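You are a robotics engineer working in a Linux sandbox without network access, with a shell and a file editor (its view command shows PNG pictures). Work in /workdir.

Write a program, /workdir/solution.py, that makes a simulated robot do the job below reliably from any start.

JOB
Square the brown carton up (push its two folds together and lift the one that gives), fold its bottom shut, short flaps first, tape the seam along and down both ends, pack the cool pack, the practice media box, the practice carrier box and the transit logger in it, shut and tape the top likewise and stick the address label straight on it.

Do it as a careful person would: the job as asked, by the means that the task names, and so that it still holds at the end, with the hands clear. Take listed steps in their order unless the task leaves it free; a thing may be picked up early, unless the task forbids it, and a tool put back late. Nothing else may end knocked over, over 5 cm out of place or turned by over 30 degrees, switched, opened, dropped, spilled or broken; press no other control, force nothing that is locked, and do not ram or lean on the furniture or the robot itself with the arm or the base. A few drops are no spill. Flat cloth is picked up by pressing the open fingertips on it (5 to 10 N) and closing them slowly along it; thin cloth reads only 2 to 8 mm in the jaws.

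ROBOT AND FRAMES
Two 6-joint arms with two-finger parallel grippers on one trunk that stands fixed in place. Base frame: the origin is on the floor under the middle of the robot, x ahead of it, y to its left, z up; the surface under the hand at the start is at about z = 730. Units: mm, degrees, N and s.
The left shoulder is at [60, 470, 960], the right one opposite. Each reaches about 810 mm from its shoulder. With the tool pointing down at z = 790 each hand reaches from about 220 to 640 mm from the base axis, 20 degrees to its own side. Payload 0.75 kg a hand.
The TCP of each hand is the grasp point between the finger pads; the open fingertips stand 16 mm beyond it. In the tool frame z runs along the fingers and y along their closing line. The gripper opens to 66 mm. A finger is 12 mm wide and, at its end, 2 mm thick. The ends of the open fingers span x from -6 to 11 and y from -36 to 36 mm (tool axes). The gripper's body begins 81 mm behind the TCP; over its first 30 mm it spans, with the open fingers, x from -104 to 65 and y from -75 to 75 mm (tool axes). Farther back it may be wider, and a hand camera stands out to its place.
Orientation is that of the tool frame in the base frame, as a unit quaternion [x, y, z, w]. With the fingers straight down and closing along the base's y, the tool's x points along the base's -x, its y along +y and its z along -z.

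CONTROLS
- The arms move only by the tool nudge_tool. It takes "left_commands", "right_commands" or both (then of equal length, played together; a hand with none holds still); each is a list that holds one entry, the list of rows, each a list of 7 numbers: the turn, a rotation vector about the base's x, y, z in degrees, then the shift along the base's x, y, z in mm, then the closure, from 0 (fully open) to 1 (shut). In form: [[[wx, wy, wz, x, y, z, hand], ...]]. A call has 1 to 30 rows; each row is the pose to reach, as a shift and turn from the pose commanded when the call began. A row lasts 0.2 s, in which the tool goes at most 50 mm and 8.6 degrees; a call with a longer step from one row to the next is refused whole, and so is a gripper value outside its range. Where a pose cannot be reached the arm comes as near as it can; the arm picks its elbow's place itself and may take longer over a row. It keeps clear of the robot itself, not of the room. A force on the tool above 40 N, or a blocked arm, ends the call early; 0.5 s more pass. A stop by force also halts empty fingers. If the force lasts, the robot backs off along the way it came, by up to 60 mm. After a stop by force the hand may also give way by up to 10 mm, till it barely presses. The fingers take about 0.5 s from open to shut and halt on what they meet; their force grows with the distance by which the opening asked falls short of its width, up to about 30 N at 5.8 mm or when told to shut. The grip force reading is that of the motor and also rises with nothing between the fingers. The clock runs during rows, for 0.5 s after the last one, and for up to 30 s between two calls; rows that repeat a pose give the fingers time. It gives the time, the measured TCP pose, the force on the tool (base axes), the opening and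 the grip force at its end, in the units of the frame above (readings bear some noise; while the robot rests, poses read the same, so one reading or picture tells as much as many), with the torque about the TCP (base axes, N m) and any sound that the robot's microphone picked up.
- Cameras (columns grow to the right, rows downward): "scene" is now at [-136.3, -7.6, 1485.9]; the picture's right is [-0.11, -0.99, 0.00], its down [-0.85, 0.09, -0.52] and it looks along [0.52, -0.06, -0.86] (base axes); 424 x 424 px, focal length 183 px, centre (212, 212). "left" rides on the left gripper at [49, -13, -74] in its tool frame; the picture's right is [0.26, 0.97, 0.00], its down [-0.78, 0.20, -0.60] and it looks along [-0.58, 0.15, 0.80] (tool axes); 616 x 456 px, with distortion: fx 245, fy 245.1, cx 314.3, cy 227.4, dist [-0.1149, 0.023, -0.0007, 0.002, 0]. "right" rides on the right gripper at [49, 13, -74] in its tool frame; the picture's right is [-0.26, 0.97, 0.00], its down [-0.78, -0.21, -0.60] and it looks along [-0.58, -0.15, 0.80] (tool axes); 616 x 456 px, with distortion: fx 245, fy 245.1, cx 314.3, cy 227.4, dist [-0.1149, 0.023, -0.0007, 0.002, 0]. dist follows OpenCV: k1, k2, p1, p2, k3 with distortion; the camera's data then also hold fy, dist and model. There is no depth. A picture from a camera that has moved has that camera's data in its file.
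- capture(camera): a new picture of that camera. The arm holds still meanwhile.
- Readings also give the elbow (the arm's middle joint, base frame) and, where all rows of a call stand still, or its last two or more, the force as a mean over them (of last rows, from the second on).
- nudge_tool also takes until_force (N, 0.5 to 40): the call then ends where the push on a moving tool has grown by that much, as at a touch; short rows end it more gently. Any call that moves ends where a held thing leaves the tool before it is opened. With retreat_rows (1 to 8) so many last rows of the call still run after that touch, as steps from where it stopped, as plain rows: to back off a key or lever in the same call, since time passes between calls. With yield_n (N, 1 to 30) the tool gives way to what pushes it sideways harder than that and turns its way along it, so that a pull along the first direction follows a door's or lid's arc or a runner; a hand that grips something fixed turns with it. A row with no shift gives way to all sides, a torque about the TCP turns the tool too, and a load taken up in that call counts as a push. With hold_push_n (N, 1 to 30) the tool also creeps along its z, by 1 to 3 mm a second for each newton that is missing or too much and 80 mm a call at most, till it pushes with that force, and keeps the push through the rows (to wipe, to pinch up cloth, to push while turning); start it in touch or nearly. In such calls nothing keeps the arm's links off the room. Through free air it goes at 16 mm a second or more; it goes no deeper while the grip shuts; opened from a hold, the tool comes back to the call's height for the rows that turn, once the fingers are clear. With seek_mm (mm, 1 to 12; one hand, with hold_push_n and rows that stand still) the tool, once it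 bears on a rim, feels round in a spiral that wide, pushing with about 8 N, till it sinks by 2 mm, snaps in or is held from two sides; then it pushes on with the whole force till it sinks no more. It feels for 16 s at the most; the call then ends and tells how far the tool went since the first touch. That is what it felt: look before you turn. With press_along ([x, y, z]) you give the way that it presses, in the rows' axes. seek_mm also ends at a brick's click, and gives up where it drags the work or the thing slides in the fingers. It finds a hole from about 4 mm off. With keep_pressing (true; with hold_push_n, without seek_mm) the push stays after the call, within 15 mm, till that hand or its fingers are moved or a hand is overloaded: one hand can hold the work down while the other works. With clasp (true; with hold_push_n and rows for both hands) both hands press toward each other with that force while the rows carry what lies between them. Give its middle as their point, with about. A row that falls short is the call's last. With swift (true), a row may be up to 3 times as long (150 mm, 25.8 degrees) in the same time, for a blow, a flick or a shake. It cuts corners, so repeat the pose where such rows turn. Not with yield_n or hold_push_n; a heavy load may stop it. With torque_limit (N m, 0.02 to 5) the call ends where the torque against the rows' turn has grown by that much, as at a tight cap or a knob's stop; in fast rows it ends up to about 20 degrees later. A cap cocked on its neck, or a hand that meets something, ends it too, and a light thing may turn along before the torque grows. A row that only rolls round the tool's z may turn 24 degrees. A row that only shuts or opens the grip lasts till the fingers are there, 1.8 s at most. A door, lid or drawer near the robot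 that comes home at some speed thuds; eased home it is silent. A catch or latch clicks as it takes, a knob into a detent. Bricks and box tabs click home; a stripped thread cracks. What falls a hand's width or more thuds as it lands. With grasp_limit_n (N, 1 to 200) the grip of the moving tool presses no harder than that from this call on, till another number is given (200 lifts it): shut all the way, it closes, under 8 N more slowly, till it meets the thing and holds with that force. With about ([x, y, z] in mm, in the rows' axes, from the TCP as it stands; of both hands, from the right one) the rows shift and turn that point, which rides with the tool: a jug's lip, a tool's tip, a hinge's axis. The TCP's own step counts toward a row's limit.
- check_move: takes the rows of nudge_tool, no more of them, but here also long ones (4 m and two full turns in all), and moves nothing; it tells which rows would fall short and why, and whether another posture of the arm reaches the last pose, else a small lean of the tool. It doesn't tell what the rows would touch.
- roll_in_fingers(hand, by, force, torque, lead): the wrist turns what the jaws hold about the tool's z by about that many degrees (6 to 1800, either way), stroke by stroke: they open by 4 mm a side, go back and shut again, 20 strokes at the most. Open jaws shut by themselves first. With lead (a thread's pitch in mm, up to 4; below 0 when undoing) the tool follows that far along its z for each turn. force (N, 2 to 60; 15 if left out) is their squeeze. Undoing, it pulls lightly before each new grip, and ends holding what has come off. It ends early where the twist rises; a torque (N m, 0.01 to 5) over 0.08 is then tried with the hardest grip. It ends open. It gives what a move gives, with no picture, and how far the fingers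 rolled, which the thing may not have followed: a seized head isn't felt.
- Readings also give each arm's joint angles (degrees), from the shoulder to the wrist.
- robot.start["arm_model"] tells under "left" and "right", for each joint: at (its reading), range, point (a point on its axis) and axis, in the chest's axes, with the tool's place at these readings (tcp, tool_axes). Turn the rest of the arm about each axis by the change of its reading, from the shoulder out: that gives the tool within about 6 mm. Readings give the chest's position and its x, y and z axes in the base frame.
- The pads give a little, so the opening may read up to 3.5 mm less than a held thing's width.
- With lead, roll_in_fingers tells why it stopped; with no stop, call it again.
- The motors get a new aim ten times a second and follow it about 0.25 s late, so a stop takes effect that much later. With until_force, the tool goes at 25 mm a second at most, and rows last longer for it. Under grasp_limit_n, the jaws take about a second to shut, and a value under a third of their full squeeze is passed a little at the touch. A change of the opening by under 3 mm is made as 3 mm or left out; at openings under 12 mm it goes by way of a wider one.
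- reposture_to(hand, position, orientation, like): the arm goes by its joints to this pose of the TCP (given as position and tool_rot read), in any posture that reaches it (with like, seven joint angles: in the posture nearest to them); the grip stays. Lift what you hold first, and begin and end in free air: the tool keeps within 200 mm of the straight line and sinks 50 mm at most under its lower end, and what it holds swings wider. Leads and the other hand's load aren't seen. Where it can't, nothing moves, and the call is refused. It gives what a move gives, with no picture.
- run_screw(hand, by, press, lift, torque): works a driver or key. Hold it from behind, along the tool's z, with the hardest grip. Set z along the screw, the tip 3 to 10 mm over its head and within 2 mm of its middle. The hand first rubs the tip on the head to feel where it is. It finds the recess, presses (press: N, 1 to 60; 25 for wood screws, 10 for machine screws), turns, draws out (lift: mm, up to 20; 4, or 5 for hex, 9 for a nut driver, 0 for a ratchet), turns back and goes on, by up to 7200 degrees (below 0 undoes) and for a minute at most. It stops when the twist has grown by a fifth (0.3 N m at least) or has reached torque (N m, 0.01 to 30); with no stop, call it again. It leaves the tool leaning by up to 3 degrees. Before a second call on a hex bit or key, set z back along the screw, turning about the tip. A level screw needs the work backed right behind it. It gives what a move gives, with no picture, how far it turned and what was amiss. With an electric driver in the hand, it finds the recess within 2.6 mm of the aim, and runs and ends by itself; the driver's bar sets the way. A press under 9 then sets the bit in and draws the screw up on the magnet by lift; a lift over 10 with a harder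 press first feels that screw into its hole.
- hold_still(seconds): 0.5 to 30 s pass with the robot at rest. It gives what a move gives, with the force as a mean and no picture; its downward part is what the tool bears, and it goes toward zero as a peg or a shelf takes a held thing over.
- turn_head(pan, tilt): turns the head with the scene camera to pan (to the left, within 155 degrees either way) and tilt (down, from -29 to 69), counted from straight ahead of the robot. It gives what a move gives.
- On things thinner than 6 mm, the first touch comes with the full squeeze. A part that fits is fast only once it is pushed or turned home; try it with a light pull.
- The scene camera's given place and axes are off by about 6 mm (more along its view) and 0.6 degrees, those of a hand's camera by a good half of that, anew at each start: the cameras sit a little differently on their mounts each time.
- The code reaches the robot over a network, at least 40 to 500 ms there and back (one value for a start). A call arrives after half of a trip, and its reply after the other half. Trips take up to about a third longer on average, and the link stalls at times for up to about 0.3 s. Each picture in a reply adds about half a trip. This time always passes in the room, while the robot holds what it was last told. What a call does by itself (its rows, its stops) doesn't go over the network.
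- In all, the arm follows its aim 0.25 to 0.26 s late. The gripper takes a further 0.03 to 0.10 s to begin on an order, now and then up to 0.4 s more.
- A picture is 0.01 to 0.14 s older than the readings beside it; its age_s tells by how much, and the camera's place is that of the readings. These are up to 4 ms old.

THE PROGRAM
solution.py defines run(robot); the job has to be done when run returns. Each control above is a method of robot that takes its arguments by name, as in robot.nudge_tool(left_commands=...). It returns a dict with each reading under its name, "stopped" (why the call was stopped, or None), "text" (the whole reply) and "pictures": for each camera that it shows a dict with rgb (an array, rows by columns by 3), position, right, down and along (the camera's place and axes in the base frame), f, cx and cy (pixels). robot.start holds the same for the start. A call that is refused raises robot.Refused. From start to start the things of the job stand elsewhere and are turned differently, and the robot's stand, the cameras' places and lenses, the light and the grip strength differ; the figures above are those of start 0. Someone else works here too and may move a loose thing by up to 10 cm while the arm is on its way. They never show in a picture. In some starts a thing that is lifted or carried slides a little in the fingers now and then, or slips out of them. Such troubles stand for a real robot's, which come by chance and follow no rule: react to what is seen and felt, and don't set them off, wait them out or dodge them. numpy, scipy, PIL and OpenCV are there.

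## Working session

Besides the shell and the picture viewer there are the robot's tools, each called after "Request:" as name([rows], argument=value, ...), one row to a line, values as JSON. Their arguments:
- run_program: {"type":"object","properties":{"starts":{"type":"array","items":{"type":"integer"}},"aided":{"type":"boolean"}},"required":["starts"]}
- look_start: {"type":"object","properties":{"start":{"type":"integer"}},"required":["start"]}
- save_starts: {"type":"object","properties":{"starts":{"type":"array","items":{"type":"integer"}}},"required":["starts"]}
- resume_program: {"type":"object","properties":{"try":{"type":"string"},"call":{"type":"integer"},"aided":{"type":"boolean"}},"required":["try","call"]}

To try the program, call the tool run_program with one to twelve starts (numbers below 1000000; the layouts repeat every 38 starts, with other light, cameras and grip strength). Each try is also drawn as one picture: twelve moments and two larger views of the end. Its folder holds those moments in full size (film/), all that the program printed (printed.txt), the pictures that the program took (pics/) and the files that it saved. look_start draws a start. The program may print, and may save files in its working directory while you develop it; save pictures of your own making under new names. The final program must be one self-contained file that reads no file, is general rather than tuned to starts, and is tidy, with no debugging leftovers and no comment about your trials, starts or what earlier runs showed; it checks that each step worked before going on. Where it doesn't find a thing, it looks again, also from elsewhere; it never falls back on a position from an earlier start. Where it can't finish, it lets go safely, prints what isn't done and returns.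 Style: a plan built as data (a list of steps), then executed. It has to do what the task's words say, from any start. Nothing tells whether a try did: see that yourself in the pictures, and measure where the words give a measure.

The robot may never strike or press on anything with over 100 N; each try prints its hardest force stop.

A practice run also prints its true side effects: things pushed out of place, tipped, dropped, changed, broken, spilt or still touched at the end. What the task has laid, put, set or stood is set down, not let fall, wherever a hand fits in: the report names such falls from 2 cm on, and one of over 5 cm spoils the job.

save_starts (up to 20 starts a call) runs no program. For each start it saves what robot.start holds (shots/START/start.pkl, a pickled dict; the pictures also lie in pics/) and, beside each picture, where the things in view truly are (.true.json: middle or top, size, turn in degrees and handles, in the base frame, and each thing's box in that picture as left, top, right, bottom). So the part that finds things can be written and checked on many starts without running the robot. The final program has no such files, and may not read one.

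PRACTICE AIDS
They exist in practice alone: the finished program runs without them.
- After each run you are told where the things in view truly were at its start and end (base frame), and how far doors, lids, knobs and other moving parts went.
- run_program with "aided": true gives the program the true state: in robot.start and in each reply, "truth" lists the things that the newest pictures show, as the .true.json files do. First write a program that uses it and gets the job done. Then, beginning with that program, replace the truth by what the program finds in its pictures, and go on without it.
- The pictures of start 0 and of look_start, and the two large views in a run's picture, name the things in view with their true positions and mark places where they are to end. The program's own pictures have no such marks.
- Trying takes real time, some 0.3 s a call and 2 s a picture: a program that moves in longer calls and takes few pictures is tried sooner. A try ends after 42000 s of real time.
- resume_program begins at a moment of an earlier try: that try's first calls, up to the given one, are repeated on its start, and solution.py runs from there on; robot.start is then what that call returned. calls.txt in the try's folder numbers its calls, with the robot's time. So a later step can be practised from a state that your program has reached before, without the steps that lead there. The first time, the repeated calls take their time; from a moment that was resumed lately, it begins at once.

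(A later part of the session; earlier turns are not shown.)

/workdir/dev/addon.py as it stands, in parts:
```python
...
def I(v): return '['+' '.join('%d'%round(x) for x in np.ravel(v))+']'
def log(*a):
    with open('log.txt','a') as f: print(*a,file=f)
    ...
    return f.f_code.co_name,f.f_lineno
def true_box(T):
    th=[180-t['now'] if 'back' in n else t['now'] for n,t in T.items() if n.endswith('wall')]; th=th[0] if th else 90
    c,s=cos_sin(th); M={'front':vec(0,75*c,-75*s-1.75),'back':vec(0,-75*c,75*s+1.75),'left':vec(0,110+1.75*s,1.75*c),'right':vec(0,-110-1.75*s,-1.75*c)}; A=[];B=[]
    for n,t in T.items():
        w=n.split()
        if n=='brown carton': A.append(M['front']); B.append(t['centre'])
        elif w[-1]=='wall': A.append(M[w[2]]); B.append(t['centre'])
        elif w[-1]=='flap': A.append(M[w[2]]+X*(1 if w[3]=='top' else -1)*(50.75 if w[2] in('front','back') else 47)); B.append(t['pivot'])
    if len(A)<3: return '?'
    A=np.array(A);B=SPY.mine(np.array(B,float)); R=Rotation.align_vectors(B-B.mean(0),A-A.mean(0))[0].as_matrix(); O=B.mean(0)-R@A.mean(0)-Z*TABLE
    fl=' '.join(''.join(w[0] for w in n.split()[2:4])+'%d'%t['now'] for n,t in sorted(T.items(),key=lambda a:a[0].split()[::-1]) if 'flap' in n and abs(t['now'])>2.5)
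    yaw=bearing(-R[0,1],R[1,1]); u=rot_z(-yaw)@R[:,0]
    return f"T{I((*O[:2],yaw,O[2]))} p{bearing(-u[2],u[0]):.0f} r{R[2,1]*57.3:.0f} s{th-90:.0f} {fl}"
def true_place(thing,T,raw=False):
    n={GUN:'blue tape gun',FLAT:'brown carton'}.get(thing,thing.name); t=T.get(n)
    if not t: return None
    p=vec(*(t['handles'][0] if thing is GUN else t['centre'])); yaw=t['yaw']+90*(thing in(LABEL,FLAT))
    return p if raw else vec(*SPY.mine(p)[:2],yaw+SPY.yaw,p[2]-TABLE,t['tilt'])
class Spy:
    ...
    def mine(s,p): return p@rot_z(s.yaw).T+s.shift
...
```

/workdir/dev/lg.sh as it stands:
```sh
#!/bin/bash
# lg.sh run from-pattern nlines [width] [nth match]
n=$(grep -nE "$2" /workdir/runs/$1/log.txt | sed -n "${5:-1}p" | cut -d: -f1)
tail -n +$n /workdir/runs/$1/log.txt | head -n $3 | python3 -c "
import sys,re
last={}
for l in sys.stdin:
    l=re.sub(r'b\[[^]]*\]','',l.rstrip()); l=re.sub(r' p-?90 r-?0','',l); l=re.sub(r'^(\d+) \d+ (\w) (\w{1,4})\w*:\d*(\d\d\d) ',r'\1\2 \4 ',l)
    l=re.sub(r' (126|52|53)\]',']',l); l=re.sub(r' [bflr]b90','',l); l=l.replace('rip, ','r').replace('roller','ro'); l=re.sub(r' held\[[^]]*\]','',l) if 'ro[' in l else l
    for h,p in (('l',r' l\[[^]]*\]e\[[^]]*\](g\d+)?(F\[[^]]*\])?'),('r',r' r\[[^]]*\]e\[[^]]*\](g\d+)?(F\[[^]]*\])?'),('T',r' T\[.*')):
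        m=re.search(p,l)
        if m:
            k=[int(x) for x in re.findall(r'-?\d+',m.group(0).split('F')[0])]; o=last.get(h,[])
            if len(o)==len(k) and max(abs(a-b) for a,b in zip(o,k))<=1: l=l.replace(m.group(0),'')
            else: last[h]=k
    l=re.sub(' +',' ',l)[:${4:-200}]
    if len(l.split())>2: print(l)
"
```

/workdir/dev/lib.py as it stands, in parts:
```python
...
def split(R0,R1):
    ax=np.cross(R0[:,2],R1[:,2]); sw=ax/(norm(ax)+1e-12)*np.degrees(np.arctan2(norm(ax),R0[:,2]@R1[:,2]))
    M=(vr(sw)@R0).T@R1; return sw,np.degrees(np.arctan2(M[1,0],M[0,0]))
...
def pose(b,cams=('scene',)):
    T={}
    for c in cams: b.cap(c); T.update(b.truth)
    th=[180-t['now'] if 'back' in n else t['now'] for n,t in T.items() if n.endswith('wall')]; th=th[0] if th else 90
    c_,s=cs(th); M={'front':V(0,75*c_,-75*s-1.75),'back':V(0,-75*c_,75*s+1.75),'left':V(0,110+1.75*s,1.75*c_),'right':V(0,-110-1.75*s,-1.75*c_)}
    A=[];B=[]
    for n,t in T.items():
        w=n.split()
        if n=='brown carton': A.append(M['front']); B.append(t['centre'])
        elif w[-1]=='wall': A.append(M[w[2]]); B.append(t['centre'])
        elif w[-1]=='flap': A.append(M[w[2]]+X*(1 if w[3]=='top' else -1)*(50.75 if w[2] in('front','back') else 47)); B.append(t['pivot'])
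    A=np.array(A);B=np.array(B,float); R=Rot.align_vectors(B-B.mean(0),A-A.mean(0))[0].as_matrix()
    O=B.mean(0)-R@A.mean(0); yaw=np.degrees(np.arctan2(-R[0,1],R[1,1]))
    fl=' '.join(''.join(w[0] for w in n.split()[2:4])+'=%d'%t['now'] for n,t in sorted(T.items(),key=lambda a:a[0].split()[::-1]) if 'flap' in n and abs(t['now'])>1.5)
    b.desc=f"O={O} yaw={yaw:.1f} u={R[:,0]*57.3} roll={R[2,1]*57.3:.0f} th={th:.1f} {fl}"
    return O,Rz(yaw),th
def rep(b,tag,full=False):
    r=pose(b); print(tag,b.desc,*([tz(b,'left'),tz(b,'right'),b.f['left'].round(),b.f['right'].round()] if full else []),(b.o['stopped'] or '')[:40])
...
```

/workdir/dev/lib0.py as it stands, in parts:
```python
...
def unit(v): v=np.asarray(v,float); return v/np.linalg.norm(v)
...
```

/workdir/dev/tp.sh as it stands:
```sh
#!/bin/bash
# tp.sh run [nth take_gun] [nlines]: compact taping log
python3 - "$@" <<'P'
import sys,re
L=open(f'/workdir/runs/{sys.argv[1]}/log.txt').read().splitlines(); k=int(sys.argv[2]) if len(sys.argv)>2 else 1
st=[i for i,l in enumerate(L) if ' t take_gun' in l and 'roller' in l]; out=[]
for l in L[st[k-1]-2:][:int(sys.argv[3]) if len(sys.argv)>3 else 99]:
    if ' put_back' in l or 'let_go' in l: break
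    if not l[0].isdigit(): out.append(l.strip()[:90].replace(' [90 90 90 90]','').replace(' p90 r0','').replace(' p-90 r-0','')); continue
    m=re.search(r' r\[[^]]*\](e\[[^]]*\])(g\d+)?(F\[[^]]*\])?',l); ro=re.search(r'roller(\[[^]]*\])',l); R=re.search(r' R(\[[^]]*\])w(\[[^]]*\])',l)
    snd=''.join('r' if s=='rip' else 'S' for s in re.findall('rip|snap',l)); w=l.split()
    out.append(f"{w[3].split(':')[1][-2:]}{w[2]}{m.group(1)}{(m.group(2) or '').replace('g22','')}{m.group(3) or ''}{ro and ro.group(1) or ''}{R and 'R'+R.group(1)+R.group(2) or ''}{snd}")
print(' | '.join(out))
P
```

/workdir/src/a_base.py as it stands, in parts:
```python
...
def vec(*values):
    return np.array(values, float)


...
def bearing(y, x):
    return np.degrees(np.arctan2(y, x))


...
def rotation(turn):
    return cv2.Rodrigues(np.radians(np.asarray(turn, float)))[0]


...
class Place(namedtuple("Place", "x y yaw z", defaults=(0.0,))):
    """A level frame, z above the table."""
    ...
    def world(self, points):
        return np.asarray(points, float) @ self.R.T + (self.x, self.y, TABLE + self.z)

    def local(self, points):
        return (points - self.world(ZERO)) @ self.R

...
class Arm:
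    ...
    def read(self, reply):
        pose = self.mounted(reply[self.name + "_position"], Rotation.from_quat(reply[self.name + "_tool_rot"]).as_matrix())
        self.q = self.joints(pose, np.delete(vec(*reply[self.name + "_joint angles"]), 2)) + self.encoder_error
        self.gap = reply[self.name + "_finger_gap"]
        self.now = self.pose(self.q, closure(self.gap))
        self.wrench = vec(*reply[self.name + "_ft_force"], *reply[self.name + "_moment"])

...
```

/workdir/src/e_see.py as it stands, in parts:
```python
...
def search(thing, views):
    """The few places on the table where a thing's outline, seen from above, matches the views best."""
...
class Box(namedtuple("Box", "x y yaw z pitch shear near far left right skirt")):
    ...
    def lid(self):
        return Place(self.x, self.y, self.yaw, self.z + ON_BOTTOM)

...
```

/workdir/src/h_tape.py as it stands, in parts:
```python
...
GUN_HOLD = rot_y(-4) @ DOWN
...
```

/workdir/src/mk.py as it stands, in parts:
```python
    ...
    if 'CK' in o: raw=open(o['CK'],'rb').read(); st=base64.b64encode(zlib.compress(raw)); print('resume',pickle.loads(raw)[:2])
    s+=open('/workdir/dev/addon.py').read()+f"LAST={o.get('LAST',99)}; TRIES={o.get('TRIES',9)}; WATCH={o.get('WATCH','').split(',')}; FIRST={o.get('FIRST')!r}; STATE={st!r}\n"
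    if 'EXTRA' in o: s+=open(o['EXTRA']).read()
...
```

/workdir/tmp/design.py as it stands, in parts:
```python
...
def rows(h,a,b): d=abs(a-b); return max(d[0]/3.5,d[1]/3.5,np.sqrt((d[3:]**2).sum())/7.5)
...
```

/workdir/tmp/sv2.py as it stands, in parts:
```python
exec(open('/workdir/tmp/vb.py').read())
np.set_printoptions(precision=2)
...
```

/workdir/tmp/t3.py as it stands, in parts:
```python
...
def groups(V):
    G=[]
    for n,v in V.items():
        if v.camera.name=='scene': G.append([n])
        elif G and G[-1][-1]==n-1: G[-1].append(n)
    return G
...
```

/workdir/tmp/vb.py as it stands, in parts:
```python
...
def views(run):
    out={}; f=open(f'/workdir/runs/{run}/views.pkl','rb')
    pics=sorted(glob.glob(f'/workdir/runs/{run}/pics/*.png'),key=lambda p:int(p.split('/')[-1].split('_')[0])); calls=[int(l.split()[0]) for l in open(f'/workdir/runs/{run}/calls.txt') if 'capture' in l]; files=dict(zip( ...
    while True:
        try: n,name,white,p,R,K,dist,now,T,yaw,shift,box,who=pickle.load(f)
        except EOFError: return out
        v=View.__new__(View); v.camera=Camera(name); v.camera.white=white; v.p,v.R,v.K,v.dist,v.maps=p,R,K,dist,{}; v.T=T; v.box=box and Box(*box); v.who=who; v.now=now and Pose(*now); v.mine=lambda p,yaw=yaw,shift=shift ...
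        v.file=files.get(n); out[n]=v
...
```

```bash
cd /workdir && cat > tmp/h5.py <<'E'
import sys,re
for s in (0,1,2,3,4,5,6,9,11):
    L=open(f'/workdir/runs/096_start{s}/log.txt').read().splitlines(); out=[]; 
    for l in L:
        if l.startswith('  gun'):
            m=re.match(r'  gun \[ *(\S+) +(\S+) *\] \[.*?\] ?(T\[(\S+) \S+ (\S+) (\S+) )?',l); out.append(f'<{m.group(1)}/{m.group(6)} x{m.group(4)}>')
        if l.startswith('!!') and out: out.append('!!'+l[3:25]+'\n  ')
        if l.startswith('  bare []'): out.append('OK\n  ')
        R=re.search(r' R\[(\S+) (\S+) (\S+)\]',l)
        if R:
            x,y,z=map(int,R.groups()); snd=''.join('r' if s=='rip' else 'S' for s in re.findall('rip|snap',l)); ln=int(l.split()[3].split(':')[1][-2:])
            if ln in (91,92,97,98,8,13,15) or snd: out.append(f"{'|' if ln in(97,13) else ''}{x}{snd}")
    print(s,' '.join(out))
E
python3 tmp/h5.py
```

```text
0 <-2./0 x0> !!the tape gun has slipp
   <0.8/0 x-4> <4.2/1 x-4> -8 -11rr <5.1/2 x-3> |-8r -13r -15 -14 -18 -14S -14 -17 -18 -26 !!stopped in row 4 (righ
  
1 <0.6/0 x0> !!the tape gun has slipp
   <1.2/0 x0> <1.8/0 x-1> -5 -10rr <1.8/0 x0> |-3r -6 -5r -2rr -5r -4rr -3rr -4r -4r -10 |-2r -1 0r 0 -5S OK
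   !!stopped in row 3 (left
   !!things keep moving
  
2 <-0.5/0 x-2> <1.4/2 x-1> -1 -5rr <1.5/2 x0> |-2r -8r -7r -7r -11r -7r -5rr -9rr -7r -17 |-5r -5r -4r -4 -4S OK
   <0.1/0 x-4> <0.6/0 x-3> -2r -4Srr <0.4/0 x-3> |-5r -4 -4r -3rr -4 -3r -5rrr -6r -7r -14 |-2r -2r -2rSr -2r -6r 0S OK
   !!the carton does not st
   !!the carton does not st
  
3 <2./0 x-4> <2.3/0 x-4> -5 -10r <2.7/0 x-4> |-6r -10 -8r -8rr -11 -9rr -6 -8 -11 -14 -15S |-4r -4r -4r -4 -8S !!the tape has gaps
   <1.8/0 x-1> <2.9/2 x-1> -2 -6rr <3.2/2 x0> |-3r -11 -9rr -11rr -14 -12 -14 -15S -16 -22 |-7r -7r -7r -7 -10S !!the tape has gaps
  
4 <-2./0 x-2> !!stopped in row 7 (righ
   <-2./0 x-1> <1.8/3 x4> 5 3rr <2.5/3 x6> |4rr -3 -9r -10r -11r -11 -12 -12 -14S -22 |-6 -6 -6 -5 !!the tape has gaps
  
5 <2.5/0 x-4> <4.8/2 x-4> -10 -13 <5.1/2 x-3> |-9r -11 -17 -18 -15 -17S -16 -17 -16 -24r |-12 -10 -10 -11 !!the tape has gaps
   !!things keep moving
  
6 <-0.1/0 x-2> <0.6/1 x-3> -3 -5rr <1./1 x-3> |-4r -2 -4r -4rr -4 -4rr -7rr -7r -7rr -10 |-3r -2r -1r 0 -2S OK
   !!stopped in row 5 (left
   <0.6/0 x0> <4.8/4 x-1> -3r -5Srr <5.7/4 x-1> |-5r -14 -12r -12rr -12 -18 -20 -21S -22 -28 |-17 -17 -16 -16 !!the tape has gaps
   <0.4/0 x0> <-0.5/0 x2> 2r 1Srr <0.1/0 x3> |1r -3r -2r 0rr 0 0rr -1rr -4r -3rr -5 |4r 4r 4Sr 3r -2S OK
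   !!the carton does not st
   !!the carton does not st
  
9 <0.6/0 x-2> <9.8/7 x-1> -11 -14 <6.4/7 x5> |-1rr -4r -3r 0rr -2 1rr -11S -12rS -12 -13 |-2 -3 -3 -11 !!the tape has gaps
   <1./0 x-3> <9.6/7 x-1> -9 -15 -10r <8.5/6 x1> |-4r -9r -6r -5rr -8r -7rr -3r -4 -4r -4 |2 0 0 -2 -13S !!the tape has gaps
  
11 <-0.9/0 x-1> <4./4 x-1> -2 -6rr <3.4/4 x1> |2r -5r -6rr -9r -17 -12 -13 -17 -18S -24 |-9 -8 -10 -8 !!the tape has gaps
   <1./0 x-2> <1.9/1 x-1> -2 -5rr <2.3/1 x-2> |-4r -7r -8r -6rr -9 -7 -5 -8 -10S -15 |-2 -1 0 -1 !!the tape has gaps
  
```

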